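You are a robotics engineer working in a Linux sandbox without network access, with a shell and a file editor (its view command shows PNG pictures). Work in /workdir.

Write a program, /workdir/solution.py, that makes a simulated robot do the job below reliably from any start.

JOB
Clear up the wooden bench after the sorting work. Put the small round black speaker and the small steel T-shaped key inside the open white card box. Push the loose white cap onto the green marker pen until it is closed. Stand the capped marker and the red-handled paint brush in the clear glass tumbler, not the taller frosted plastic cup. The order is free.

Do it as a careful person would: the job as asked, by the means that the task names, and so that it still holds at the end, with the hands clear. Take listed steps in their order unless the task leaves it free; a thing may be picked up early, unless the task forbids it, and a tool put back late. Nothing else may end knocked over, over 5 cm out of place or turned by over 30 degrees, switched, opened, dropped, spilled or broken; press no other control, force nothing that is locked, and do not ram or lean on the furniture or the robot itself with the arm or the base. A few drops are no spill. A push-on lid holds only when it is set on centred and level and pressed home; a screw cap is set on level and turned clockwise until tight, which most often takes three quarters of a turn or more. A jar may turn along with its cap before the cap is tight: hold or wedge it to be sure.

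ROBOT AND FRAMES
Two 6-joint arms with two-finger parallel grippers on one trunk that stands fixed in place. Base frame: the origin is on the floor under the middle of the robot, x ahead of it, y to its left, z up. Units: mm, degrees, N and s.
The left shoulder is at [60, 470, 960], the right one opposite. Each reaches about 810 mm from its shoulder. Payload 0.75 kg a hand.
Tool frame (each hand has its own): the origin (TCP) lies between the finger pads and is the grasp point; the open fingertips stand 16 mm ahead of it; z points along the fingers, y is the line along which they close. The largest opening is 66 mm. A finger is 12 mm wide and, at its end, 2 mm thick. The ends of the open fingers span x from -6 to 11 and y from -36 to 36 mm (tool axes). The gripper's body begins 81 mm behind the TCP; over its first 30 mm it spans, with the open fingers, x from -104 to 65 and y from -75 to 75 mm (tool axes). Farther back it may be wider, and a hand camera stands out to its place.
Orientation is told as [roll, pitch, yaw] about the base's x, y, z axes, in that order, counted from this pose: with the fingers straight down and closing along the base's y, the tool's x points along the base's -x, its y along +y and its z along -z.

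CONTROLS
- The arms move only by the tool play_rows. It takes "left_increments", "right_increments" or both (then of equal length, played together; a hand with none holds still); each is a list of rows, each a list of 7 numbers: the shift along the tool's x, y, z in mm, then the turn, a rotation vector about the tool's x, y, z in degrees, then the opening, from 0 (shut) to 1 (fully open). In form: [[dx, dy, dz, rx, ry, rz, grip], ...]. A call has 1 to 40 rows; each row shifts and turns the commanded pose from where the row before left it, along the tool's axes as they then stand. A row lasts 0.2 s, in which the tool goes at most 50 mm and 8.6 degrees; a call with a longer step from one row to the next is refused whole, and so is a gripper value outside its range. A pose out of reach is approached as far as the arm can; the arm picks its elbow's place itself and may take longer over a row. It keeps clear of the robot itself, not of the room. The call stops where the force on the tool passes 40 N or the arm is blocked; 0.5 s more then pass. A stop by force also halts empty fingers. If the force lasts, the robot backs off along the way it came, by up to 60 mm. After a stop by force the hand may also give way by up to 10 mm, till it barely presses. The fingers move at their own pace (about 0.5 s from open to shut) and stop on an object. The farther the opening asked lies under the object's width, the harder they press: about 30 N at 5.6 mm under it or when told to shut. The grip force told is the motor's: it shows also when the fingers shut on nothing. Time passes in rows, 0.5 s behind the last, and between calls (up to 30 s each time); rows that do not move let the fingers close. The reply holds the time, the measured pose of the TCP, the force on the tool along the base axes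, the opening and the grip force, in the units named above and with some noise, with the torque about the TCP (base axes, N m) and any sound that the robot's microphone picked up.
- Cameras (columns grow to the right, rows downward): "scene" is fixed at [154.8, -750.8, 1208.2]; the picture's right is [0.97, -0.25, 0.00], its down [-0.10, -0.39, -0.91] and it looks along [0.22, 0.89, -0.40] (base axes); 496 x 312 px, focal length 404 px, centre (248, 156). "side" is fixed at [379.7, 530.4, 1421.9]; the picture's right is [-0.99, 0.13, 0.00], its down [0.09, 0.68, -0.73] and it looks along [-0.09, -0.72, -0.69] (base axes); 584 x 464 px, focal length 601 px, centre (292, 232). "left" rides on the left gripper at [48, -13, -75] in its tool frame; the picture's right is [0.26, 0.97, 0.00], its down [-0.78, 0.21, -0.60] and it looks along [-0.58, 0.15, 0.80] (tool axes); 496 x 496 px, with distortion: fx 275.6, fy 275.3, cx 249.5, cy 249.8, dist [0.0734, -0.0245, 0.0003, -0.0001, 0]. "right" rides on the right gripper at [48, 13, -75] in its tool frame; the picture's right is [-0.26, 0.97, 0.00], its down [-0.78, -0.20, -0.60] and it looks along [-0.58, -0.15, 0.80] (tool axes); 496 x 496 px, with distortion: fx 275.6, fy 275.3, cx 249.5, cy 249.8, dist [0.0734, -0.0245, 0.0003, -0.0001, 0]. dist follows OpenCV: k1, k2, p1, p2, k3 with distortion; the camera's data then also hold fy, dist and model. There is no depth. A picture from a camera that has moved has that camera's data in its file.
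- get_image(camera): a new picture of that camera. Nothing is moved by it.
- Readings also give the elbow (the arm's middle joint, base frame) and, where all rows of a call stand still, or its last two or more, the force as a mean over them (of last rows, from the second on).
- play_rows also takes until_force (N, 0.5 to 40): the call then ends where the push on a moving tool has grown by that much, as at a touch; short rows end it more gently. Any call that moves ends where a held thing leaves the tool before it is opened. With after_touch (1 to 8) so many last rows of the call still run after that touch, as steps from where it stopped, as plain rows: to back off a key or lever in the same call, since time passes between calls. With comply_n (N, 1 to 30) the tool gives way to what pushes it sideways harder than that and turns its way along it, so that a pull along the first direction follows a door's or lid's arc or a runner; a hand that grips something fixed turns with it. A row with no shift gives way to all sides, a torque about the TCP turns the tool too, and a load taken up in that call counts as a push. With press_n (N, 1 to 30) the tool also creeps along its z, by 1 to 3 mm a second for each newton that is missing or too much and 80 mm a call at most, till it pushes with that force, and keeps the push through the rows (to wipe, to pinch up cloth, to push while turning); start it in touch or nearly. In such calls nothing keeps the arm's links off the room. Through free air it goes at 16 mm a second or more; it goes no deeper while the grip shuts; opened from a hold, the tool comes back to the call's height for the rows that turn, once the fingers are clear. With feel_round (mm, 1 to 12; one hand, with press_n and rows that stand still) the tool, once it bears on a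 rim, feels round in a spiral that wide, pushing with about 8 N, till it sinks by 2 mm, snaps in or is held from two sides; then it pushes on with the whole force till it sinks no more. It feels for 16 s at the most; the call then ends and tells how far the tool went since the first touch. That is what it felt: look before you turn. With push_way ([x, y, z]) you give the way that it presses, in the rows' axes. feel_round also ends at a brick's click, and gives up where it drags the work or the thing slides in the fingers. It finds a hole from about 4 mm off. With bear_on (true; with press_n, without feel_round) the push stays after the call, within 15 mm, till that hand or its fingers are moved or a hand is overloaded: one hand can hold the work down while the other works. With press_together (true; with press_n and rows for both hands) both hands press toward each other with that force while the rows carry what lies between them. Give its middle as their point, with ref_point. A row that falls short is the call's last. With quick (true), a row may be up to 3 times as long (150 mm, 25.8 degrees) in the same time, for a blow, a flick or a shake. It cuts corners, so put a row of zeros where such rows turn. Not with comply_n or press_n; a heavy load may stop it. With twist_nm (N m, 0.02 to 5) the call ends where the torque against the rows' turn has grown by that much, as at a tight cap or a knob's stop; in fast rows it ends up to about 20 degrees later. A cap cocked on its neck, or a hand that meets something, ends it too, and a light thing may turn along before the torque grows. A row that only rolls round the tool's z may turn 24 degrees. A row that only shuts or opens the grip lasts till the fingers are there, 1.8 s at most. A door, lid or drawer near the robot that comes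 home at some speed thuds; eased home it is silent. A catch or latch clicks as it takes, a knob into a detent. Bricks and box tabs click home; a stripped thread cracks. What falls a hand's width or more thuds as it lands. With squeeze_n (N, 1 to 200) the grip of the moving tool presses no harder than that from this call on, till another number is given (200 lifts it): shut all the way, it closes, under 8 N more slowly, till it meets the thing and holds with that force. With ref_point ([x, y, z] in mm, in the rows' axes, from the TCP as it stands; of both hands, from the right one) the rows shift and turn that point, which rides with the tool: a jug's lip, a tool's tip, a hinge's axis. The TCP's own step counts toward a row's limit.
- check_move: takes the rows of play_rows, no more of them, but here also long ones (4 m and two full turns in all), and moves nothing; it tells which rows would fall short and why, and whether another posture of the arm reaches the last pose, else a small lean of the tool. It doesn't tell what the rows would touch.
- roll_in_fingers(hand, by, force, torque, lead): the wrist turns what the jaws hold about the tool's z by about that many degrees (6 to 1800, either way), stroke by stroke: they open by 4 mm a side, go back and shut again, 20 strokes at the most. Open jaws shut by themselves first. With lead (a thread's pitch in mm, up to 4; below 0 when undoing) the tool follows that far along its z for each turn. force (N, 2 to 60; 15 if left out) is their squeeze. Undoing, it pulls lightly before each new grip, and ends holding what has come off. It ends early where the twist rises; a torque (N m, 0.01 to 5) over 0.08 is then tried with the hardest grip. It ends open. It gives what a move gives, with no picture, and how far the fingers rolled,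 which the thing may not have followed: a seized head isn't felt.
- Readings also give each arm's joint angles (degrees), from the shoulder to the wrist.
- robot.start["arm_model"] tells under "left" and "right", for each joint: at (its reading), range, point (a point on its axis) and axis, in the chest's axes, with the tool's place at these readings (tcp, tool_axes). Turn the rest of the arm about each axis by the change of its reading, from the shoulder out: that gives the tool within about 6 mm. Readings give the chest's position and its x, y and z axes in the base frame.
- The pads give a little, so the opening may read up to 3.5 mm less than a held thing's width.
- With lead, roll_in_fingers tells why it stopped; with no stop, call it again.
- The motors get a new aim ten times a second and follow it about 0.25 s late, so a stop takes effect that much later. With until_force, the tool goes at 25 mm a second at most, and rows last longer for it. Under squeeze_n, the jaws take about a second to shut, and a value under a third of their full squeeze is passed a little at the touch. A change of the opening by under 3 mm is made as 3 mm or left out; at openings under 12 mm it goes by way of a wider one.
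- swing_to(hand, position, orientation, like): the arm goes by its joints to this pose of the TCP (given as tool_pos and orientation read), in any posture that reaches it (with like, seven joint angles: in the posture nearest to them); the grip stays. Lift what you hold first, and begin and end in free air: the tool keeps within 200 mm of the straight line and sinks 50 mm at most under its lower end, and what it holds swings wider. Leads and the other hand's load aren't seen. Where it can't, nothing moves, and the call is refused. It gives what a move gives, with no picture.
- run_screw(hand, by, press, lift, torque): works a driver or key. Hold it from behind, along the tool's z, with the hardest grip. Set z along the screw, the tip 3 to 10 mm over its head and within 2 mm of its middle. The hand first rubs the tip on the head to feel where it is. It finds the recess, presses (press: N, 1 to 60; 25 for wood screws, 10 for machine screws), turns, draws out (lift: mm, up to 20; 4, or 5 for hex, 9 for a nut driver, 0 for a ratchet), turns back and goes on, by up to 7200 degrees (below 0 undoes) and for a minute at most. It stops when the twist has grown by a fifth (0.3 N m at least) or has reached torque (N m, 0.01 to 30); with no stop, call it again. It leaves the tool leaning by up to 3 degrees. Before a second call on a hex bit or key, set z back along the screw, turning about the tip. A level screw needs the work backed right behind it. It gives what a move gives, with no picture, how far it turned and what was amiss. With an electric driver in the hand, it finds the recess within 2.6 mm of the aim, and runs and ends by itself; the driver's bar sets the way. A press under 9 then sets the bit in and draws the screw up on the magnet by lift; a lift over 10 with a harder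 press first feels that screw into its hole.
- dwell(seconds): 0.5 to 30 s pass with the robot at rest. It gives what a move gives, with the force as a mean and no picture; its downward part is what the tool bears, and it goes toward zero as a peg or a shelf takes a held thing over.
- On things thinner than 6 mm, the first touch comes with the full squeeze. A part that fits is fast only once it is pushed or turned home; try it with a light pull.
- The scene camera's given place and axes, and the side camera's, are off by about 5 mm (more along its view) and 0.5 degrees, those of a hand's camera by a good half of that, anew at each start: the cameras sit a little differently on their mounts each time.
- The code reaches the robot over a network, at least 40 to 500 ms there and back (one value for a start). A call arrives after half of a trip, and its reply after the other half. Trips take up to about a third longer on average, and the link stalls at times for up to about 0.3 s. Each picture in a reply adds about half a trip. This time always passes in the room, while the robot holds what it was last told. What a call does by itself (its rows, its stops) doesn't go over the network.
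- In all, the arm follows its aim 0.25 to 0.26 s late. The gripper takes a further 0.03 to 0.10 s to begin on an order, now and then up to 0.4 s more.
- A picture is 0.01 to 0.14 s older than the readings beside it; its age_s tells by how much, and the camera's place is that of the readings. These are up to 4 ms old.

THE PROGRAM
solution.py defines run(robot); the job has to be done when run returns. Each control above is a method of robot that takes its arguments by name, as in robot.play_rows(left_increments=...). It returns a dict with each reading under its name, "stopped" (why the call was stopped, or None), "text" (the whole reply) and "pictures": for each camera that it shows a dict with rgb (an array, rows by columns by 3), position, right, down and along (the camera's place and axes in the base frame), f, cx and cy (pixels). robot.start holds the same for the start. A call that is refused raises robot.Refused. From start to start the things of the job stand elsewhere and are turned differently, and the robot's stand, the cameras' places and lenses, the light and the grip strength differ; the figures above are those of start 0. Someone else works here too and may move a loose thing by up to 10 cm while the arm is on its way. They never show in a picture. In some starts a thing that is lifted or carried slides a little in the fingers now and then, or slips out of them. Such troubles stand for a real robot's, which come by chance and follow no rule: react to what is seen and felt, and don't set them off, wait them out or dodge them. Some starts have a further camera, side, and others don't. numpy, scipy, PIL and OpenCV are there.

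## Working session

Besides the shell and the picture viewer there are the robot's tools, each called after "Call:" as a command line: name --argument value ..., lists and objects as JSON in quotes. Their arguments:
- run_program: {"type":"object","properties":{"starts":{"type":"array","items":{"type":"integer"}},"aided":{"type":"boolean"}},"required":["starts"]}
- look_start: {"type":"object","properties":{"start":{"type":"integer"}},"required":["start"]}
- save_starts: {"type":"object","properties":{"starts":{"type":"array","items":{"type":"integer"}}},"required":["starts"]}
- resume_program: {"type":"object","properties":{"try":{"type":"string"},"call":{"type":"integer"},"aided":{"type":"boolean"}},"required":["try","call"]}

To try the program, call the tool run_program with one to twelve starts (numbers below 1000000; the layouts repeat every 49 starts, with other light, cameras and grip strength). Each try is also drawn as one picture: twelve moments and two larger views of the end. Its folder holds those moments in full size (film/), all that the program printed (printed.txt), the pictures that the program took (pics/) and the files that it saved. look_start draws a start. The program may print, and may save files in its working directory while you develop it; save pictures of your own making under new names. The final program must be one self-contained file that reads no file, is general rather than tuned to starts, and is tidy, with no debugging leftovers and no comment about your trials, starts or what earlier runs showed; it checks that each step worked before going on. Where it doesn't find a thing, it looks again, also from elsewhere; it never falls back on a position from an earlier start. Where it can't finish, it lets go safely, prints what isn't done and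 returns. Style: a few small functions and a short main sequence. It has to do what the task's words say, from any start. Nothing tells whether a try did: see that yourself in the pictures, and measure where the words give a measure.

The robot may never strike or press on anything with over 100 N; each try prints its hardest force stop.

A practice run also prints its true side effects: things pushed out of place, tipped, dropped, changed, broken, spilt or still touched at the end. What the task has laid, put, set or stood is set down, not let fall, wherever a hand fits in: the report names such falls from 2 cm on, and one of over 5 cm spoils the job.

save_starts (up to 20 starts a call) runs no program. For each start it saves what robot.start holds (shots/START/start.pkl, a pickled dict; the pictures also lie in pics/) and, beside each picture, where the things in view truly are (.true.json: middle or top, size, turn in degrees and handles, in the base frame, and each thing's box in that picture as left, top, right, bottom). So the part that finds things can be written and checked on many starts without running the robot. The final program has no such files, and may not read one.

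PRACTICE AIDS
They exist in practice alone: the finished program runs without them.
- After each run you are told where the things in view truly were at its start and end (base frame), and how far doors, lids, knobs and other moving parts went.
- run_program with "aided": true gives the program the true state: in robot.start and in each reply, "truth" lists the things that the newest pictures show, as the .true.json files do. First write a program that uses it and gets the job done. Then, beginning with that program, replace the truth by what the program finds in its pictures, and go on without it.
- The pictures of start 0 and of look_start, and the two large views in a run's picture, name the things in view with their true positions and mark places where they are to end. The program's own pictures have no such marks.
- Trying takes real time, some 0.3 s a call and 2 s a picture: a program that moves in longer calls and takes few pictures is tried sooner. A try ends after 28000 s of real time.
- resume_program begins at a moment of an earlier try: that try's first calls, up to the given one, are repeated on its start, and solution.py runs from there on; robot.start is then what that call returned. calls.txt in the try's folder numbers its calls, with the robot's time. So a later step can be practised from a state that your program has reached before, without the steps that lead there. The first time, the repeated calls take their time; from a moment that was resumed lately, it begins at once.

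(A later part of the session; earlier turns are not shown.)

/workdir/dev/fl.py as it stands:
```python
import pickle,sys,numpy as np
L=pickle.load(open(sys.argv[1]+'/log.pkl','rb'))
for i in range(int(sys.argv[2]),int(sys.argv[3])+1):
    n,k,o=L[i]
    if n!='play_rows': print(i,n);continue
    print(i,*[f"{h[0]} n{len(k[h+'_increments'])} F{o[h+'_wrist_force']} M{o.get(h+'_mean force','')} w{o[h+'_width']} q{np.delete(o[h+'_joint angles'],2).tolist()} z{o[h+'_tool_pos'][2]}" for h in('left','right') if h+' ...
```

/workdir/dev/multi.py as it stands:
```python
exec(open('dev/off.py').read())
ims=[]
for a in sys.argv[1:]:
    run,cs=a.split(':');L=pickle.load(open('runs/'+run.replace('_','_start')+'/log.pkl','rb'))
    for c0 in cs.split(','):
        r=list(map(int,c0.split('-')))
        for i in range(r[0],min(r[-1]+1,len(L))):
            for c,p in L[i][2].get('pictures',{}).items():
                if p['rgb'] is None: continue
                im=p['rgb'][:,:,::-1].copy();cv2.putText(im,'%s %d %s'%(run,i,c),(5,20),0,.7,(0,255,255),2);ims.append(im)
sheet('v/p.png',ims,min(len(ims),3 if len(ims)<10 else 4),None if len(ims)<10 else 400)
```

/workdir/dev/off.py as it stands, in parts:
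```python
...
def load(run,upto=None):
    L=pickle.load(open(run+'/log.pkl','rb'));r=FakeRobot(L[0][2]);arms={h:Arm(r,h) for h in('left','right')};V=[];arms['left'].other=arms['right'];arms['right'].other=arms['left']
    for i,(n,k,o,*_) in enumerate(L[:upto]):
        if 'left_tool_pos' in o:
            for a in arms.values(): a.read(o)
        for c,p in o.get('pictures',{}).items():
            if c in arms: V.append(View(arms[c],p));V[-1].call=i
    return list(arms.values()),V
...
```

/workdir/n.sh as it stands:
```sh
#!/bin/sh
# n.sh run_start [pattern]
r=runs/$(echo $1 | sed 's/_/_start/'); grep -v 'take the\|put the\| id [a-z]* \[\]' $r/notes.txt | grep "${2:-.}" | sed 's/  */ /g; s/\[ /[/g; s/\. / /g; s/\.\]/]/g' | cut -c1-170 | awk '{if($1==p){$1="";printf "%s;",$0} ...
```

View /workdir/v/p.png

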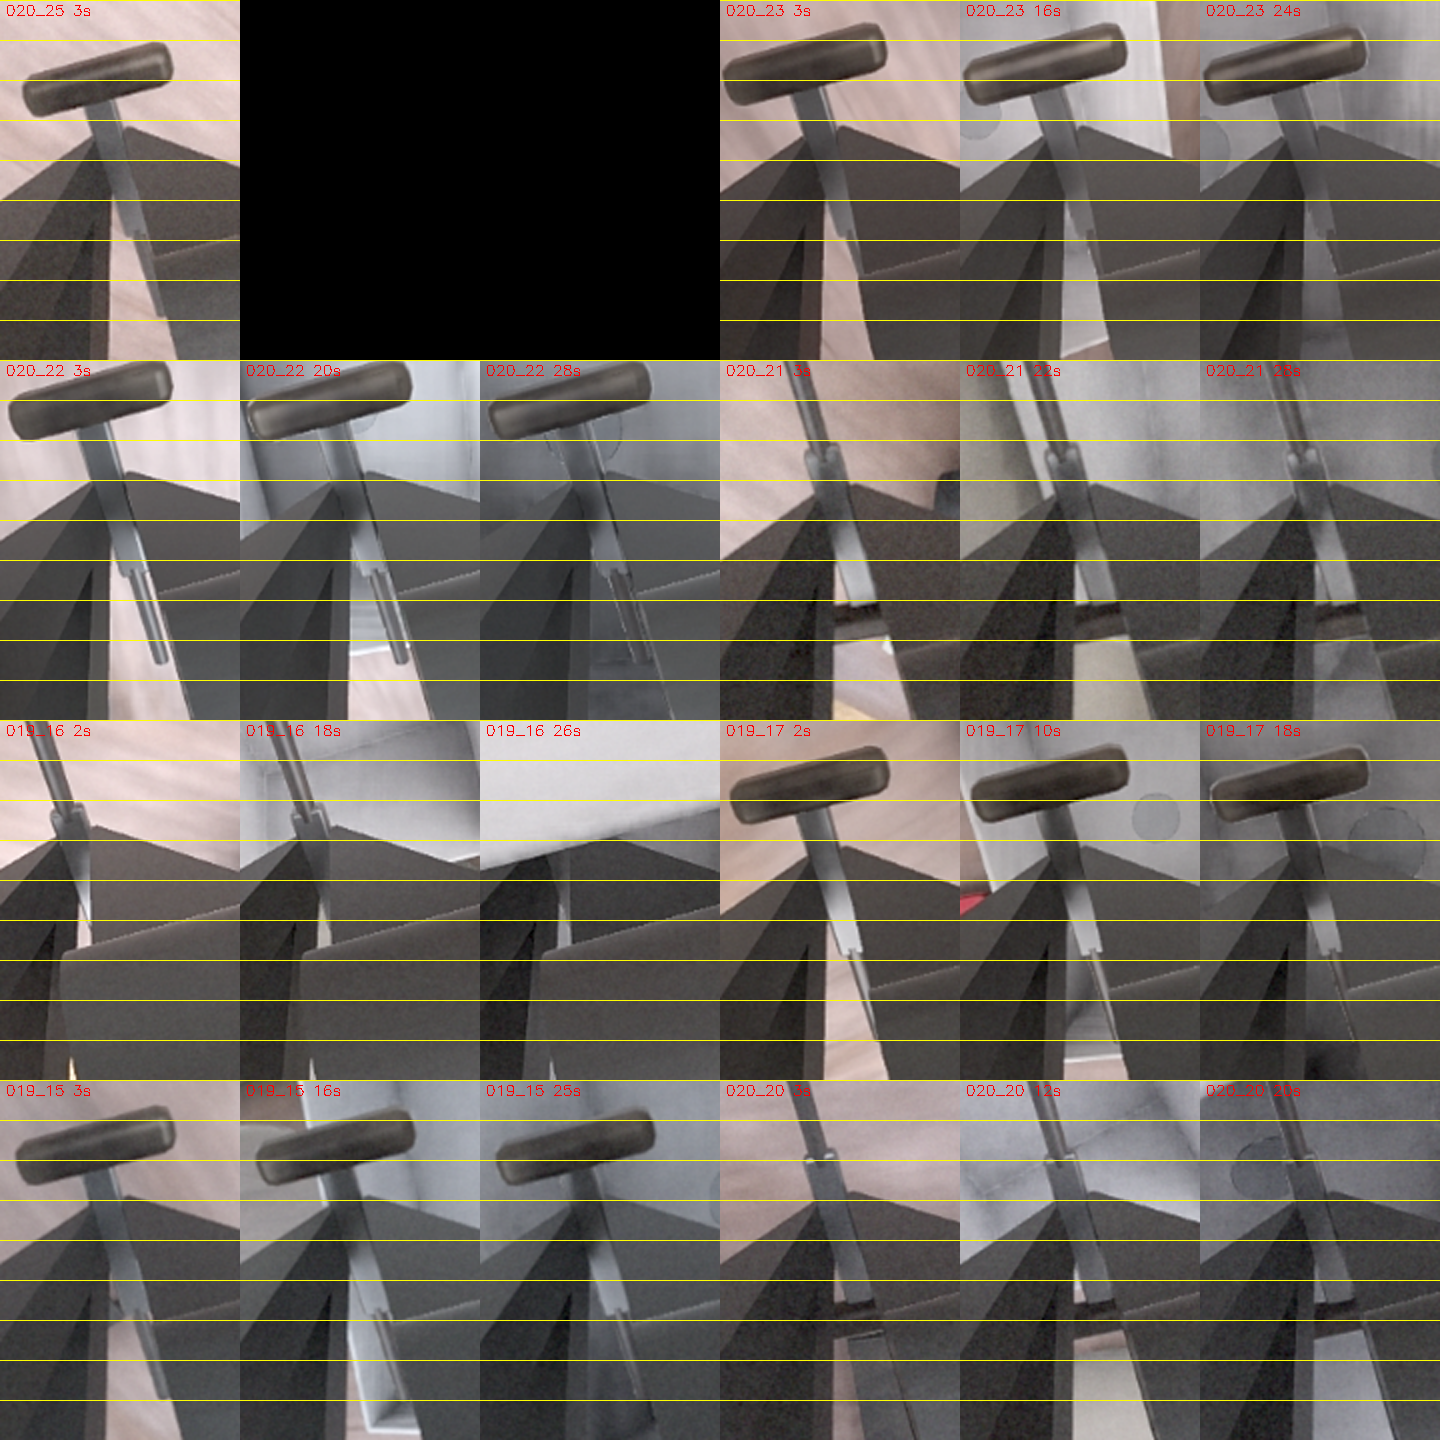

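Call:
run_program --starts '[26,27,28,29,30,31,32,33]'

```text
start 26: the program ran to its end; ended at 673 s after 242 calls; force stops 0; side effects: none; picture: runs/021_start26/film.png
truly, at the start (base frame, mm): small black speaker middle [401.0, -192.0, 742.0], turned -138.0 degrees; white card insert top [566.0, -50.0, 736.0], turned -61.0 degrees; small steel t key middle [459.0, -134.0, 738.0], turned -95.0 degrees; green marker middle [345.0, -25.0, 743.0], turned 0.0 degrees; glass tumbler middle [500.0, 130.0, 780.0], turned -90.0 degrees; narrow red paint brush middle [425.0, 169.0, 741.0], turned 110.0 degrees; marker cap middle [345.0, 102.0, 752.0], turned -90.0 degrees; pale grey light switch middle [427.0, -302.0, 740.0], turned -73.0 degrees; frosted plastic cup middle [588.0, 110.0, 797.0], turned -90.0 degrees; black webbing strap middle [416.0, -338.0, 743.0], its own corners [[414.0, -466.0, 735.0], [406.0, -305.0, 747.0], [387.0, -282.0, 741.0], [384.0, -459.0, 735.0]], 88% lying open; white card insert middle [566.0, -50.0, 763.0], turned -61.0 degrees; black three-way socket wrench middle [515.0, 285.0, 742.0], turned -90.0 degrees; black trim bar middle [570.0, -170.0, 741.0], turned 0.0 degrees; red perfume bottle middle [571.0, -271.0, 749.0], turned 35.0 degrees; perfume bottle sprayer middle [612.0, -242.0, 749.0], slid to -0.0 (shut 0.0, open 2.0); blue bottle opener middle [545.0, -343.0, 736.0], turned -150.0 degrees
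truly, at the end (base frame, mm): small black speaker middle [567.0, -44.0, 750.0], turned 145.0 degrees; white card insert top [566.0, -50.0, 736.0], turned -61.0 degrees; small steel t key middle [591.0, -48.0, 742.0], turned 127.0 degrees; green marker middle [485.0, 145.0, 801.0], turned 37.0 degrees; glass tumbler middle [500.0, 130.0, 780.0], turned -90.0 degrees; narrow red paint brush middle [484.0, 117.0, 818.0], turned -145.0 degrees; black webbing strap middle [416.0, -338.0, 743.0], its own corners [[414.0, -466.0, 735.0], [406.0, -305.0, 747.0], [387.0, -282.0, 741.0], [384.0, -459.0, 735.0]], 88% lying open; pale grey light switch middle [427.0, -302.0, 740.0], turned -73.0 degrees; marker cap middle [468.0, 143.0, 850.0], turned 20.0 degrees; black power adapter middle [451.0, -539.0, 749.0], turned 176.0 degrees; big led bulb middle [520.0, -483.0, 765.0], turned -76.0 degrees; black three-way socket wrench middle [515.0, 285.0, 742.0], turned -90.0 degrees; blue plastic clip middle [473.0, -581.0, 744.0], turned -178.0 degrees; blue bottle opener middle [545.0, -343.0, 736.0], turned -150.0 degrees; red perfume bottle middle [571.0, -271.0, 749.0], turned 35.0 degrees; round yellow sticker middle [468.0, -644.0, 762.0], its own corners [[455.0, -635.0, 762.0], [459.0, -657.0, 762.0], [485.0, -652.0, 762.0], [480.0, -630.0, 762.0]], 100% lying open
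truly, parts that move: perfume bottle sprayer slides from 0 (shut) to 2 (open) mm: -0 at the start, -0 to -0 on the way, -0 at the end
235 TROUBLE the brush is not to be seen

start 27: the program ran to its end; ended at 929 s after 370 calls; force stops 0; side effects: none; picture: runs/021_start27/film.png
truly, at the start (base frame, mm): small black speaker middle [358.0, -189.0, 742.0], turned -166.0 degrees; white card insert top [479.0, -55.0, 736.0], turned 96.0 degrees; small steel t key middle [448.0, -185.0, 738.0], turned 146.0 degrees; green marker middle [345.0, -25.0, 743.0], turned 0.0 degrees; glass tumbler middle [473.0, 74.0, 780.0], turned 75.0 degrees; narrow red paint brush middle [405.0, 223.0, 741.0], turned -95.0 degrees; marker cap middle [345.0, 102.0, 752.0], turned -90.0 degrees; white card insert middle [479.0, -55.0, 763.0], turned 96.0 degrees; pale grey light switch middle [427.0, -302.0, 740.0], turned -73.0 degrees; black webbing strap middle [416.0, -338.0, 743.0], its own corners [[414.0, -466.0, 735.0], [406.0, -305.0, 747.0], [387.0, -282.0, 741.0], [384.0, -459.0, 735.0]], 88% lying open; frosted plastic cup middle [588.0, 110.0, 797.0], turned -90.0 degrees; black trim bar middle [570.0, -170.0, 741.0], turned 0.0 degrees; red perfume bottle middle [571.0, -271.0, 749.0], turned 35.0 degrees; blue bottle opener middle [545.0, -343.0, 736.0], turned -150.0 degrees; perfume bottle sprayer middle [612.0, -242.0, 749.0], slid to -0.0 (shut 0.0, open 2.0); black three-way socket wrench middle [515.0, 285.0, 742.0], turned -90.0 degrees
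truly, at the end (base frame, mm): small black speaker middle [481.0, -55.0, 751.0], turned -152.0 degrees; white card insert top [479.0, -55.0, 736.0], turned 96.0 degrees; small steel t key middle [486.0, -70.0, 742.0], turned 94.0 degrees; green marker middle [469.0, 98.0, 801.0], turned 26.0 degrees; glass tumbler middle [473.0, 74.0, 780.0], turned 75.0 degrees; narrow red paint brush middle [476.0, 50.0, 819.0], turned -64.0 degrees; black webbing strap middle [416.0, -338.0, 743.0], its own corners [[414.0, -466.0, 735.0], [406.0, -305.0, 747.0], [387.0, -282.0, 741.0], [384.0, -459.0, 735.0]], 88% lying open; pale grey light switch middle [427.0, -302.0, 740.0], turned -73.0 degrees; black power adapter middle [451.0, -539.0, 749.0], turned 176.0 degrees; marker cap middle [468.0, 99.0, 853.0], turned -29.0 degrees; black three-way socket wrench middle [515.0, 285.0, 742.0], turned -90.0 degrees; big led bulb middle [520.0, -483.0, 765.0], turned -76.0 degrees; blue plastic clip middle [473.0, -581.0, 744.0], turned -178.0 degrees; blue bottle opener middle [545.0, -343.0, 736.0], turned -150.0 degrees; red perfume bottle middle [571.0, -271.0, 749.0], turned 35.0 degrees; white power adapter middle [468.0, -643.0, 748.0], turned -79.0 degrees
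truly, parts that move: perfume bottle sprayer slides from 0 (shut) to 2 (open) mm: -0 at the start, -0 to -0 on the way, -0 at the end
74 TROUBLE the fingers missed the key
87 TROUBLE the key was not where it had been seen
178 TROUBLE the cap did not snap home
208 TROUBLE the cap did not snap home
239 TROUBLE the cap did not snap home

start 28: the program ran to its end; ended at 653 s after 203 calls; force stops 0; side effects: none; picture: runs/021_start28/film.png
truly, at the start (base frame, mm): small black speaker middle [390.0, -140.0, 742.0], turned 151.0 degrees; white card insert top [443.0, -30.0, 736.0], turned 79.0 degrees; small steel t key middle [452.0, -180.0, 738.0], turned -81.0 degrees; green marker middle [345.0, -25.0, 743.0], turned 0.0 degrees; glass tumbler middle [500.0, 130.0, 780.0], turned -90.0 degrees; narrow red paint brush middle [395.0, 184.0, 741.0], turned 99.0 degrees; marker cap middle [345.0, 102.0, 752.0], turned -90.0 degrees; white card insert middle [443.0, -30.0, 763.0], turned 79.0 degrees; frosted plastic cup middle [588.0, 110.0, 797.0], turned -90.0 degrees; black three-way socket wrench middle [515.0, 285.0, 742.0], turned -90.0 degrees; pale grey light switch middle [427.0, -302.0, 740.0], turned -73.0 degrees; black webbing strap middle [416.0, -338.0, 743.0], its own corners [[414.0, -466.0, 735.0], [406.0, -305.0, 747.0], [387.0, -282.0, 741.0], [384.0, -459.0, 735.0]], 88% lying open; black trim bar middle [570.0, -170.0, 741.0], turned 0.0 degrees; red perfume bottle middle [571.0, -271.0, 749.0], turned 35.0 degrees; perfume bottle sprayer middle [612.0, -242.0, 749.0], slid to -0.0 (shut 0.0, open 2.0); blue bottle opener middle [545.0, -343.0, 736.0], turned -150.0 degrees
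truly, at the end (base frame, mm): small black speaker middle [441.0, -28.0, 749.0], turned 30.0 degrees; white card insert top [443.0, -30.0, 736.0], turned 79.0 degrees; small steel t key middle [446.0, -33.0, 742.0], turned -106.0 degrees; green marker middle [482.0, 145.0, 801.0], turned -59.0 degrees; glass tumbler middle [500.0, 130.0, 780.0], turned -90.0 degrees; narrow red paint brush middle [486.0, 112.0, 818.0], turned -129.0 degrees; black webbing strap middle [416.0, -338.0, 743.0], its own corners [[414.0, -466.0, 735.0], [406.0, -305.0, 747.0], [387.0, -282.0, 741.0], [384.0, -459.0, 735.0]], 88% lying open; marker cap middle [476.0, 152.0, 852.0], turned -33.0 degrees; pale grey light switch middle [427.0, -302.0, 740.0], turned -73.0 degrees; black power adapter middle [451.0, -539.0, 749.0], turned 176.0 degrees; big led bulb middle [520.0, -483.0, 765.0], turned -76.0 degrees; black three-way socket wrench middle [515.0, 285.0, 742.0], turned -90.0 degrees; blue bottle opener middle [545.0, -343.0, 736.0], turned -150.0 degrees; red perfume bottle middle [571.0, -271.0, 749.0], turned 35.0 degrees; white power adapter middle [468.0, -643.0, 748.0], turned -79.0 degrees
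truly, parts that move: perfume bottle sprayer slides from 0 (shut) to 2 (open) mm: -0 at the start, -0 to -0 on the way, -0 at the end

start 29: the program ran to its end; ended at 631 s after 202 calls; force stops 0; side effects: none; picture: runs/021_start29/film.png
truly, at the start (base frame, mm): small black speaker middle [368.0, -258.0, 742.0], turned 96.0 degrees; white card insert top [599.0, -89.0, 736.0], turned -87.0 degrees; small steel t key middle [401.0, -99.0, 738.0], turned 128.0 degrees; green marker middle [345.0, -75.0, 743.0], turned 0.0 degrees; glass tumbler middle [500.0, 80.0, 780.0], turned -90.0 degrees; narrow red paint brush middle [388.0, 126.0, 741.0], turned 86.0 degrees; marker cap middle [345.0, 52.0, 752.0], turned -90.0 degrees; pale grey light switch middle [427.0, -352.0, 740.0], turned -73.0 degrees; black webbing strap middle [416.0, -388.0, 743.0], its own corners [[414.0, -515.0, 735.0], [406.0, -355.0, 747.0], [387.0, -332.0, 741.0], [384.0, -508.0, 735.0]], 88% lying open; black trim bar middle [570.0, -220.0, 741.0], turned 0.0 degrees; red perfume bottle middle [571.0, -321.0, 749.0], turned 35.0 degrees; white card insert middle [599.0, -89.0, 763.0], turned -87.0 degrees; perfume bottle sprayer middle [612.0, -292.0, 749.0], slid to -0.0 (shut 0.0, open 2.0); frosted plastic cup middle [588.0, 60.0, 797.0], turned -90.0 degrees; blue bottle opener middle [546.0, -393.0, 736.0], turned -150.0 degrees; black three-way socket wrench middle [515.0, 235.0, 742.0], turned -90.0 degrees
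truly, at the end (base frame, mm): small black speaker middle [611.0, -60.0, 750.0], turned -22.0 degrees; white card insert top [599.0, -89.0, 736.0], turned -87.0 degrees; small steel t key middle [620.0, -98.0, 742.0], turned 96.0 degrees; green marker middle [483.0, 69.0, 799.0], turned 140.0 degrees; glass tumbler middle [500.0, 80.0, 780.0], turned -90.0 degrees; narrow red paint brush middle [508.0, 59.0, 818.0], turned -72.0 degrees; black webbing strap middle [416.0, -388.0, 743.0], its own corners [[414.0, -515.0, 735.0], [406.0, -355.0, 747.0], [387.0, -332.0, 741.0], [384.0, -508.0, 735.0]], 88% lying open; pale grey light switch middle [427.0, -352.0, 740.0], turned -73.0 degrees; black power adapter middle [451.0, -589.0, 749.0], turned 176.0 degrees; big led bulb middle [520.0, -533.0, 765.0], turned -76.0 degrees; blue bottle opener middle [546.0, -393.0, 736.0], turned -150.0 degrees; black three-way socket wrench middle [515.0, 235.0, 742.0], turned -90.0 degrees; red perfume bottle middle [571.0, -321.0, 749.0], turned 35.0 degrees; blue plastic clip middle [474.0, -631.0, 744.0], turned -178.0 degrees
truly, parts that move: perfume bottle sprayer slides from 0 (shut) to 2 (open) mm: -0 at the start, -0 to -0 on the way, -0 at the end

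start 30: the program ran to its end; ended at 617 s after 189 calls; force stops 0; side effects: none; picture: runs/021_start30/film.png
truly, at the start (base frame, mm): small black speaker middle [359.0, -189.0, 742.0], turned 134.0 degrees; white card insert top [490.0, -28.0, 736.0], turned -97.0 degrees; small steel t key middle [452.0, -132.0, 738.0], turned 37.0 degrees; green marker middle [345.0, -25.0, 743.0], turned 0.0 degrees; glass tumbler middle [500.0, 130.0, 780.0], turned -90.0 degrees; narrow red paint brush middle [387.0, 195.0, 741.0], turned 93.0 degrees; marker cap middle [345.0, 102.0, 752.0], turned -90.0 degrees; frosted plastic cup middle [588.0, 110.0, 797.0], turned -90.0 degrees; white card insert middle [490.0, -28.0, 763.0], turned -97.0 degrees; pale grey light switch middle [427.0, -302.0, 740.0], turned -73.0 degrees; black three-way socket wrench middle [515.0, 285.0, 742.0], turned -90.0 degrees; black webbing strap middle [416.0, -338.0, 743.0], its own corners [[414.0, -465.0, 735.0], [406.0, -305.0, 747.0], [387.0, -282.0, 741.0], [384.0, -458.0, 735.0]], 88% lying open; black trim bar middle [570.0, -170.0, 741.0], turned 0.0 degrees; red perfume bottle middle [571.0, -271.0, 749.0], turned 35.0 degrees; perfume bottle sprayer middle [612.0, -242.0, 749.0], slid to -0.0 (shut 0.0, open 2.0); blue bottle opener middle [546.0, -343.0, 736.0], turned -150.0 degrees
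truly, at the end (base frame, mm): small black speaker middle [505.0, -17.0, 748.0], turned -153.0 degrees; white card insert top [490.0, -28.0, 736.0], turned -97.0 degrees; small steel t key middle [497.0, -29.0, 742.0], turned 88.0 degrees; green marker middle [489.0, 151.0, 801.0], turned -53.0 degrees; glass tumbler middle [500.0, 130.0, 780.0], turned -90.0 degrees; narrow red paint brush middle [483.0, 115.0, 818.0], turned -141.0 degrees; black webbing strap middle [416.0, -338.0, 743.0], its own corners [[414.0, -465.0, 735.0], [406.0, -305.0, 747.0], [387.0, -282.0, 741.0], [384.0, -458.0, 735.0]], 88% lying open; marker cap middle [482.0, 157.0, 852.0], turned -6.0 degrees; pale grey light switch middle [427.0, -302.0, 740.0], turned -73.0 degrees; black power adapter middle [451.0, -539.0, 749.0], turned 176.0 degrees; big led bulb middle [520.0, -483.0, 765.0], turned -76.0 degrees; black three-way socket wrench middle [515.0, 285.0, 742.0], turned -90.0 degrees; blue bottle opener middle [546.0, -343.0, 736.0], turned -150.0 degrees; red perfume bottle middle [571.0, -271.0, 749.0], turned 35.0 degrees; round yellow sticker middle [468.0, -644.0, 762.0], its own corners [[455.0, -635.0, 762.0], [459.0, -657.0, 762.0], [485.0, -652.0, 762.0], [481.0, -630.0, 762.0]], 100% lying open; white power adapter middle [468.0, -643.0, 748.0], turned -79.0 degrees
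truly, parts that move: perfume bottle sprayer slides from 0 (shut) to 2 (open) mm: -0 at the start, -0 to -0 on the way, -0 at the end

start 31: the program ran to its end; ended at 573 s after 201 calls; force stops 1, the hardest at 51 N; side effects: none; picture: runs/021_start31/film.png
truly, at the start (base frame, mm): small black speaker middle [388.0, -190.0, 742.0], turned -150.0 degrees; white card insert top [574.0, -44.0, 736.0], turned -161.0 degrees; small steel t key middle [462.0, -200.0, 738.0], turned -74.0 degrees; green marker middle [345.0, -25.0, 743.0], turned 0.0 degrees; glass tumbler middle [482.0, 101.0, 780.0], turned 83.0 degrees; narrow red paint brush middle [353.0, 256.0, 741.0], turned 88.0 degrees; marker cap middle [345.0, 102.0, 752.0], turned -90.0 degrees; frosted plastic cup middle [588.0, 110.0, 797.0], turned -90.0 degrees; black three-way socket wrench middle [515.0, 285.0, 742.0], turned -90.0 degrees; pale grey light switch middle [427.0, -302.0, 740.0], turned -73.0 degrees; black webbing strap middle [416.0, -338.0, 743.0], its own corners [[414.0, -465.0, 735.0], [406.0, -305.0, 747.0], [387.0, -282.0, 741.0], [384.0, -458.0, 735.0]], 88% lying open; white card insert middle [574.0, -44.0, 763.0], turned -161.0 degrees; black trim bar middle [570.0, -170.0, 741.0], turned 0.0 degrees; red perfume bottle middle [571.0, -271.0, 749.0], turned 35.0 degrees; perfume bottle sprayer middle [612.0, -242.0, 749.0], slid to -0.0 (shut 0.0, open 2.0); blue bottle opener middle [546.0, -343.0, 736.0], turned -150.0 degrees
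truly, at the end (base frame, mm): small black speaker middle [596.0, -21.0, 746.0], turned -1.0 degrees; white card insert top [574.0, -43.0, 736.0], turned -160.0 degrees; small steel t key middle [585.0, -38.0, 742.0], turned 110.0 degrees; green marker middle [469.0, 123.0, 801.0], turned -52.0 degrees; glass tumbler middle [482.0, 101.0, 780.0], turned 83.0 degrees; narrow red paint brush middle [494.0, 76.0, 823.0], turned -65.0 degrees; black webbing strap middle [416.0, -338.0, 743.0], its own corners [[414.0, -465.0, 735.0], [406.0, -305.0, 747.0], [387.0, -282.0, 741.0], [384.0, -458.0, 735.0]], 88% lying open; pale grey light switch middle [427.0, -302.0, 740.0], turned -73.0 degrees; marker cap middle [466.0, 124.0, 853.0], turned -81.0 degrees; black power adapter middle [451.0, -539.0, 749.0], turned 176.0 degrees; black three-way socket wrench middle [515.0, 285.0, 742.0], turned -90.0 degrees; big led bulb middle [520.0, -483.0, 765.0], turned -76.0 degrees; blue plastic clip middle [474.0, -581.0, 744.0], turned -178.0 degrees; blue bottle opener middle [546.0, -343.0, 736.0], turned -150.0 degrees; red perfume bottle middle [571.0, -271.0, 749.0], turned 35.0 degrees; white power adapter middle [468.0, -643.0, 748.0], turned -79.0 degrees
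truly, parts that move: perfume bottle sprayer slides from 0 (shut) to 2 (open) mm: -0 at the start, -0 to -0 on the way, -0 at the end

start 32: the program ran to its end; ended at 571 s after 203 calls; force stops 0; side effects: none; picture: runs/021_start32/film.png
truly, at the start (base frame, mm): small black speaker middle [490.0, -205.0, 742.0], turned -123.0 degrees; white card insert top [615.0, -72.0, 736.0], turned 36.0 degrees; small steel t key middle [480.0, -127.0, 738.0], turned 23.0 degrees; green marker middle [395.0, -75.0, 743.0], turned 0.0 degrees; glass tumbler middle [550.0, 80.0, 780.0], turned -90.0 degrees; narrow red paint brush middle [446.0, 212.0, 741.0], turned 85.0 degrees; pale grey light switch middle [477.0, -352.0, 740.0], turned -73.0 degrees; marker cap middle [395.0, 52.0, 752.0], turned -90.0 degrees; black webbing strap middle [466.0, -388.0, 743.0], its own corners [[464.0, -516.0, 735.0], [456.0, -355.0, 747.0], [437.0, -332.0, 741.0], [434.0, -509.0, 735.0]], 88% lying open; black trim bar middle [620.0, -220.0, 741.0], turned 0.0 degrees; white card insert middle [615.0, -72.0, 763.0], turned 36.0 degrees; red perfume bottle middle [621.0, -321.0, 749.0], turned 35.0 degrees; perfume bottle sprayer middle [662.0, -292.0, 749.0], slid to -0.0 (shut 0.0, open 2.0); blue bottle opener middle [595.0, -393.0, 736.0], turned -150.0 degrees; frosted plastic cup middle [638.0, 60.0, 797.0], turned -90.0 degrees
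truly, at the end (base frame, mm): small black speaker middle [644.0, -64.0, 752.0], turned 113.0 degrees; white card insert top [616.0, -71.0, 736.0], turned 36.0 degrees; small steel t key middle [608.0, -75.0, 742.0], turned 47.0 degrees; green marker middle [532.0, 77.0, 798.0], turned 153.0 degrees; glass tumbler middle [550.0, 80.0, 780.0], turned -90.0 degrees; narrow red paint brush middle [557.0, 58.0, 819.0], turned -83.0 degrees; black webbing strap middle [466.0, -388.0, 743.0], its own corners [[464.0, -516.0, 735.0], [456.0, -355.0, 747.0], [437.0, -332.0, 741.0], [434.0, -509.0, 735.0]], 88% lying open; pale grey light switch middle [477.0, -352.0, 740.0], turned -73.0 degrees; black power adapter middle [501.0, -589.0, 749.0], turned 176.0 degrees; big led bulb middle [570.0, -533.0, 765.0], turned -76.0 degrees; black three-way socket wrench middle [565.0, 235.0, 742.0], turned -90.0 degrees; blue bottle opener middle [595.0, -393.0, 736.0], turned -150.0 degrees
truly, parts that move: perfume bottle sprayer slides from 0 (shut) to 2 (open) mm: -0 at the start, -0 to -0 on the way, -0 at the end

start 33: the program ran to its end; ended at 565 s after 191 calls; force stops 0; side effects: none; picture: runs/021_start33/film.png
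truly, at the start (base frame, mm): small black speaker middle [375.0, -214.0, 742.0], turned -88.0 degrees; white card insert top [587.0, -63.0, 736.0], turned -173.0 degrees; small steel t key middle [406.0, -86.0, 738.0], turned 96.0 degrees; green marker middle [345.0, -25.0, 743.0], turned 0.0 degrees; glass tumbler middle [500.0, 130.0, 780.0], turned -90.0 degrees; narrow red paint brush middle [384.0, 293.0, 741.0], turned 91.0 degrees; marker cap middle [345.0, 102.0, 752.0], turned -90.0 degrees; frosted plastic cup middle [588.0, 110.0, 797.0], turned -90.0 degrees; black three-way socket wrench middle [515.0, 285.0, 742.0], turned -90.0 degrees; pale grey light switch middle [427.0, -302.0, 740.0], turned -73.0 degrees; black webbing strap middle [416.0, -338.0, 743.0], its own corners [[414.0, -466.0, 735.0], [406.0, -305.0, 747.0], [387.0, -282.0, 741.0], [384.0, -459.0, 735.0]], 88% lying open; white card insert middle [587.0, -63.0, 763.0], turned -173.0 degrees; black trim bar middle [570.0, -170.0, 741.0], turned 0.0 degrees
truly, at the end (base frame, mm): small black speaker middle [618.0, -52.0, 746.0], turned -5.0 degrees; white card insert top [586.0, -64.0, 736.0], turned -173.0 degrees; small steel t key middle [574.0, -62.0, 742.0], turned -2.0 degrees; green marker middle [483.0, 145.0, 801.0], turned 129.0 degrees; glass tumbler middle [500.0, 130.0, 780.0], turned -90.0 degrees; narrow red paint brush middle [519.0, 141.0, 818.0], turned 32.0 degrees; black webbing strap middle [416.0, -338.0, 743.0], its own corners [[414.0, -466.0, 735.0], [406.0, -305.0, 747.0], [387.0, -282.0, 741.0], [384.0, -459.0, 735.0]], 88% lying open; pale grey light switch middle [427.0, -302.0, 740.0], turned -73.0 degrees; marker cap middle [474.0, 149.0, 852.0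], turned 93.0 degrees; black power adapter middle [451.0, -539.0, 749.0], turned 176.0 degrees; black three-way socket wrench middle [515.0, 285.0, 742.0], turned -90.0 degrees; big led bulb middle [520.0, -483.0, 765.0], turned -76.0 degrees; blue plastic clip middle [473.0, -581.0, 744.0], turned -178.0 degrees; blue bottle opener middle [545.0, -343.0, 736.0], turned -150.0 degrees; red perfume bottle middle [571.0, -271.0, 749.0], turned 35.0 degrees; white power adapter middle [468.0, -643.0, 748.0], turned -79.0 degrees
truly, parts that move: perfume bottle sprayer slides from 0 (shut) to 2 (open) mm: -0 at the start, -0 to -0 on the way, -0 at the end
```

```bash
cd /workdir; ./n.sh 021_27 'enter\|press\|across\|bring\|TROUB\|load \(cap\|marker\)\|id '; echo; ./n.sh 021_31 'enter\|press\|across\|bring'; echo; ./n.sh 021_26 'inside\|id brush\|TROUB'; for s in 26 28 29 30 32 33; do ./n.sh 021_$s 'enter\|press\|inside brush'; done; python - <<'E'
import pickle
L=pickle.load(open('runs/021_start31/log.pkl','rb'))
for i,(n,k,o) in enumerate(L):
    if o.get('stopped'): print(i,o['stopped'])
E
```

```text
 |66 id marker [0.52, 0.22]; id brush [0.5]; id box [0.3, 0.04]; id tumbler [0.67]; id cup [0.07]; id speaker [0.65]; id cap [0.46]; id key [0.27]; |74 TROUBLE the fingers missed the key; |87 id key [0.38]; TROUBLE the key was not where it had been seen; |138 load marker 0.98 [0.7 1 ] 2; |147 load cap 0.95 [1 1.8] 2; bring the hands together [90 -16 113 92 62 25 -105] 8.0; |151 load marker 0.84 [1.9 2.9] 2; across 0.79 0.9; load cap 0.95 [0.9 1.7] 2; across 1.0 0.7; |154 load marker 0.89 [1.2 0.6] 2; across 0.68 1.1; load cap 0.94 [0.9 0.5] 2; across 0.94 0.3; |170 enter [-17, -17, -18, -14, -13, -13, -10, -6, -6, -3, -2, -1, 0, 0, 0, 0, 11] [-0.2 0.2]; |176 press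 10.0/11.6/20/10/ 12.5/12.2/21/16/ 15.0/12.2/23/16/ 17.5/14.2/24/22/ 20.0/16.7/23/20/ 22.5/21.3/25/25/ [-1 1 21.3] 27.1 15.6 15.6; |178 TROUBLE the cap did not snap home; bring the hands together [64 -18 118 95 69 17 75] 10.0; |184 load marker 0.85 [0.6 0.3] 2; across 0.7 1.4; load cap 0.96 [9.4 1.7] 4; across 0.83 1.1; |187 load marker 0.86 [1.3 0.5] 2; across 0.5 1.6; load cap 0.91 [1.3 0.9] 2; across 0.93 1.1; |197 enter [-14, -14, -13, -10, -9, -9, -6, -1, -1, 2, 6] [0 -0.4]; |206 press 10.0/12.9/8/16/ 12.5/12.9/10/15/ 15.0/13.0/9/18/ 17.5/13.1/13/17/ 20.0/13.3/19/21/ 22.5/15.6/21/21/ 25.0/16.1/31/26/ 27.5/17.0/28/26/ 30.0/21.9/30/25/ [1.9 -1 2; |208 TROUBLE the cap did not snap home; bring the hands together [67 -23 109 94 69 25 -106] 8.6; |214 load marker 0.82 [7.1 0.3] 3; across 0.67 0.0; load cap 0.97 [2.5 1.8] 2; across 1.0 1.3; |217 load marker 0.88 [0.1 0.6] 2; across 0.63 0.8; load cap 0.91 [0.9 0.2] 2; across 1.0 1.2; |229 enter [-16, -16, -16, -13, -9, -10, -6, -4, -4, -2, -1, 3, 6] [-1 -0.7]; |237 press 10.0/12.0/14/12/ 12.5/12.1/21/12/ 15.0/12.1/19/16/ 17.5/12.2/26/20/ 20.0/12.3/31/27/ 22.5/12.9/25/25/ 25.0/14.8/27/29/ 27.5/18.1/29/27/ [-1.9 0.1 18.1] 27.2 15.; |239 TROUBLE the cap did not snap home; |267 id marker [0.49, 0.21]; |278 id cap [0.4]; |291 load marker 0.98 [1 1] 2; |304 load cap 0.82 [1 1] 2; bring the hands together [57 -34 108 76 66 31 -40] 9.8; |309 load marker 0.89 [2.4 2 ] 2; across 0.56 0.6; load cap 0.96 [0.5 1 ] 2; across 0.0 0.0; |312 load marker 0.83 [0.5 0.5] 2; across 0.64 0.8; load cap 0.96 [0.8 1.3] 2; across 0.89 2.1; |323 enter [-19, -19, -19, -15, -14, -14, -11, -7, -6, -3, 1, 6] [-0.8 0.8]; |329 press snap 10.0/11.3/11/8/ 12.5/11.5/10/10/ 15.0/11.7/15/13/ 17.5/11.9/24/16/ 20.0/12.2/24/18/ 22.5/13.4/23/20/snap [-0.9 0.8 13.4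] 27.1 15.6 15.8; |335 load capped marker 0.92 [1.8 2.4] 2;

 |132 bring the hands together [91 -3 113 88 60 28 -30] 8.5; |137 across 0.74 0.7; across 0.91 0.6; |140 across 0.72 1.2; across 0.98 1.9; |153 enter [-21, -19, -18, -16, -12, -12, -8, -8, -9, -5, -5, -2, 2, 6] [0.5 -0.1]; |158 press snap 10.0/12.2/14/15/ 12.5/12.3/14/18/ 15.0/12.1/21/20/ 17.5/12.3/20/21/ 20.0/13.5/25/22/snap [1.3 0.6 13.5] 33.1 15.5 15.8;

 |66 id brush [0.71]; |88 inside key 0.62 [-13 -23 4] 89; |107 inside speaker 0.87 [-5 -7 -6] 25; |166 inside capped marker 0.84 [-5 10 13] 14; |193 inside brush 0.34 [3 -17 17] 26; |195 inside brush 0.35 [16 15 19] 25; |197 inside brush 0.26 [6 -13 21] 24; |235 TROUBLE the brush is not to be seen; |239 inside brush 0.31 [14 -8 15] 25; |241 inside brush 0.44 [14 9 19] 32;
 |146 enter [-18, -15, -16, -13, -13, -11, -9, -9, -5, -2, -2, -2, 0, 1, 5] [-0.4 -0.5]; |148 press snap 10.0/11.9/17/9/ 12.5/12.9/24/14/snap [-0.5 0.4 12.9] 32.9 15.5 17.4; |193 inside brush 0.34 [3 -17 17] 26; |195 inside brush 0.35 [16 15 19] 25; |197 inside brush 0.26 [6 -13 21] 24; |239 inside brush 0.31 [14 -8 15] 25; |241 inside brush 0.44 [14 9 19] 32;
 |154 enter [-10, -9, -9, -6, -5, -1, 1, 2, 1, 7] [0.7 -0.9]; |160 press snap 10.0/13.1/14/14/ 12.5/13.6/20/14/ 15.0/13.7/16/19/ 17.5/13.7/16/22/ 20.0/13.8/28/23/ 22.5/15.3/21/24/snap [1.7 -1.9 15.3] 33.4 15.6 17.7; |202 inside brush 0.43 [8 -2 13] 18;
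 |154 enter [-19, -18, -18, -14, -14, -14, -11, -6, -7, -4, -3, -3, 1, 0, -1, -1, -1, 3, 5] [0.2 -0.6]; |158 press snap 10.0/11.2/16/8/ 12.5/11.5/11/11/ 15.0/11.3/17/14/ 17.5/12.2/19/14/snap [-0.7 0.2 12.2] 32.6 15.6 16.0; |201 inside brush 0.43 [-2 19 19] 23;
 |141 enter [-16, -16, -16, -13, -9, -4, -1, 2, 7] [1 -0.2]; |144 press snap 10.0/13.2/20/8/ 12.5/13.3/17/10/ 15.0/13.9/22/13/snap [1.2 0.3 13.9] 33.3 15.4 16.8; |188 inside brush 0.37 [14 6 17] 30;
 |148 enter [-14, -14, -9, -5, -5, -5, -2, -2, 2, 5] [-0.7 -1 ]; |151 press snap 10.0/12.7/15/7/ 12.5/12.9/14/9/ 15.0/13.9/14/10/snap [0.4 -2 13.9] 33.0 15.4 15.7; |200 inside brush 0.29 [18 -8 15] 25; |202 inside brush 0.44 [2 20 19] 35;
 |143 enter [-18, -16, -12, -8, -6, -4, -1, -1, -1, 2, 6] [-0.2 0.4]; |148 press snap 10.0/11.3/10/14/ 12.5/11.3/14/11/ 15.0/11.3/21/14/ 17.5/11.4/26/16/ 20.0/12.7/21/20/snap [-1.1 0.5 12.7] 31.3 15.5 15.9; |189 inside brush 0.57 [-14 -9 15] 34;
182 stopped in row 1 (left hand): the force on the tool passed its limit at 51 N (the readings are from after the stop); the commanded pose is now the measured one
```

```bash
cd /workdir && ./n.sh 021_31 'brush\| at \|width' | tail -c 700; python dev/fl.py runs/021_start31 174 188 | cut -c1-260; python dev/multi.py 021_31:174-190 021_27:184,214,267,278; grep -h " press " runs/01[6-9]*/notes.txt runs/02*/notes.txt | awk '{n=0; for(i=1;i<=NF;i++) if($i ~ /snap$/ && $i ~ /\//) s=$i; print s, $(NF-2); s="none"}' | sort -n | tr '\n' ';'
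```

```text
 |66 id brush [0.6]; |73 at [0.7 -0.4 0.3]; |74 width 4.9 5.2; |95 at [0.3 -0.6 1.2]; |96 width 35.8 40.0; |116 at [-0.7 -1.3 0.8]; |117 width 15.5 17.0; |129 at [-0.2 1.3 0.4]; |130 width 16.0 17.0; |178 look brush 0.93 [0.5 0 ]; |181 at [0.1 -0.1 0.4]; |182 width 29.5 31.4; |184 load brush 0.9 [3.5 1.8] 2; |187 load brush 0.92 [1.6 0.5] 2; |200 inside brush 0.81 [1 8 13] 28;
174 get_image
175 l n24 F[-0.5, -0.4, 4.6] M w36.7 q[6.8, 23.8, 81.7, 47.0, 75.9, -89.9] z989.7  
176 get_image
177 l n14 F[12.7, -2.5, -6.6] M w65.9 q[15.0, 9.7, 131.5, 37.9, 34.3, -100.4] z827.8  
178 get_image
179 l n8 F[-11.4, 5.1, 4.7] M w55.8 q[19.1, 20.0, 130.9, 47.0, 24.8, -107.6] z773.4  
180 l n7 F[-10.7, 4.9, 6.5] M w55.8 q[19.6, 22.6, 130.8, 50.2, 23.4, -110.4] z759.0  
181 l n5 F[-14.9, 8.8, 16.1] M w54.9 q[19.8, 23.5, 130.7, 51.9, 22.8, -111.9] z754.8  
182 l n5 F[6.8, -4.1, -0.1] M[-13.7, 8.04, 16.27] w29.5 q[19.9, 23.5, 130.4, 52.6, 22.8, -112.9] z755.7 stopped in row 1 (left hand): the force on the tool passed its limit at 51 N (the readings are from after the stop); the commanded pose is now the measured 
183 l n10 F[10.6, -4.3, -9.0] M w29.5 q[24.7, 12.1, 132.8, 40.7, 28.4, -94.5] z810.1  
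184 get_image
185 l n40 F[-1.2, 0.8, -9.3] M w29.5 q[23.6, 9.9, 117.6, 60.1, 35.5, -26.0] z917.9  
186 l n32 F[-13.0, 7.1, 1.6] M w29.5 q[31.0, 20.5, 101.2, 91.8, 26.4, 77.0] z970.5  
187 get_image
188 l n3 F[16.6, -7.8, -5.3] M w29.5 q[32.3, 20.4, 102.2, 94.9, 22.2, 76.3] z964.2  
none 27.1;none 27.1;none 27.2;12.5/12.9/24/14/snap 32.9;15.0/11.8/18/13/snap 32.9;15.0/12.8/26/15/snap 27.6;15.0/12.9/19/15/snap 23.3;15.0/13.5/13/13/snap 33.0;15.0/13.6/17/14/snap 33.0;15.0/13.9/14/10/snap 33.0;15.0/13.9/22/13/snap 33.3;15.0/14.9/18/13/snap 33.2;15.0/15.1/15/16/snap 24.6;17.5/12.2/19/14/snap 32.6;17.5/12.9/18/20/snap 32.7;17.5/13.1/19/16/snap 33.2;17.5/13.5/21/18/snap 33.3;17.5/13.6/19/15/snap 32.7;17.5/13.7/16/17/snap 28.9;17.5/14.4/16/15/snap 32.9;20.0/12.7/21/20/snap 31.3;20.0/13.1/33/17/snap 32.8;20.0/13.5/25/22/snap 33.1;20.0/13.9/27/16/snap 31.7;20.0/14.0/25/19/snap 31.8;22.5/13.4/23/20/snap 27.1;22.5/15.3/21/24/snap 33.4;
```

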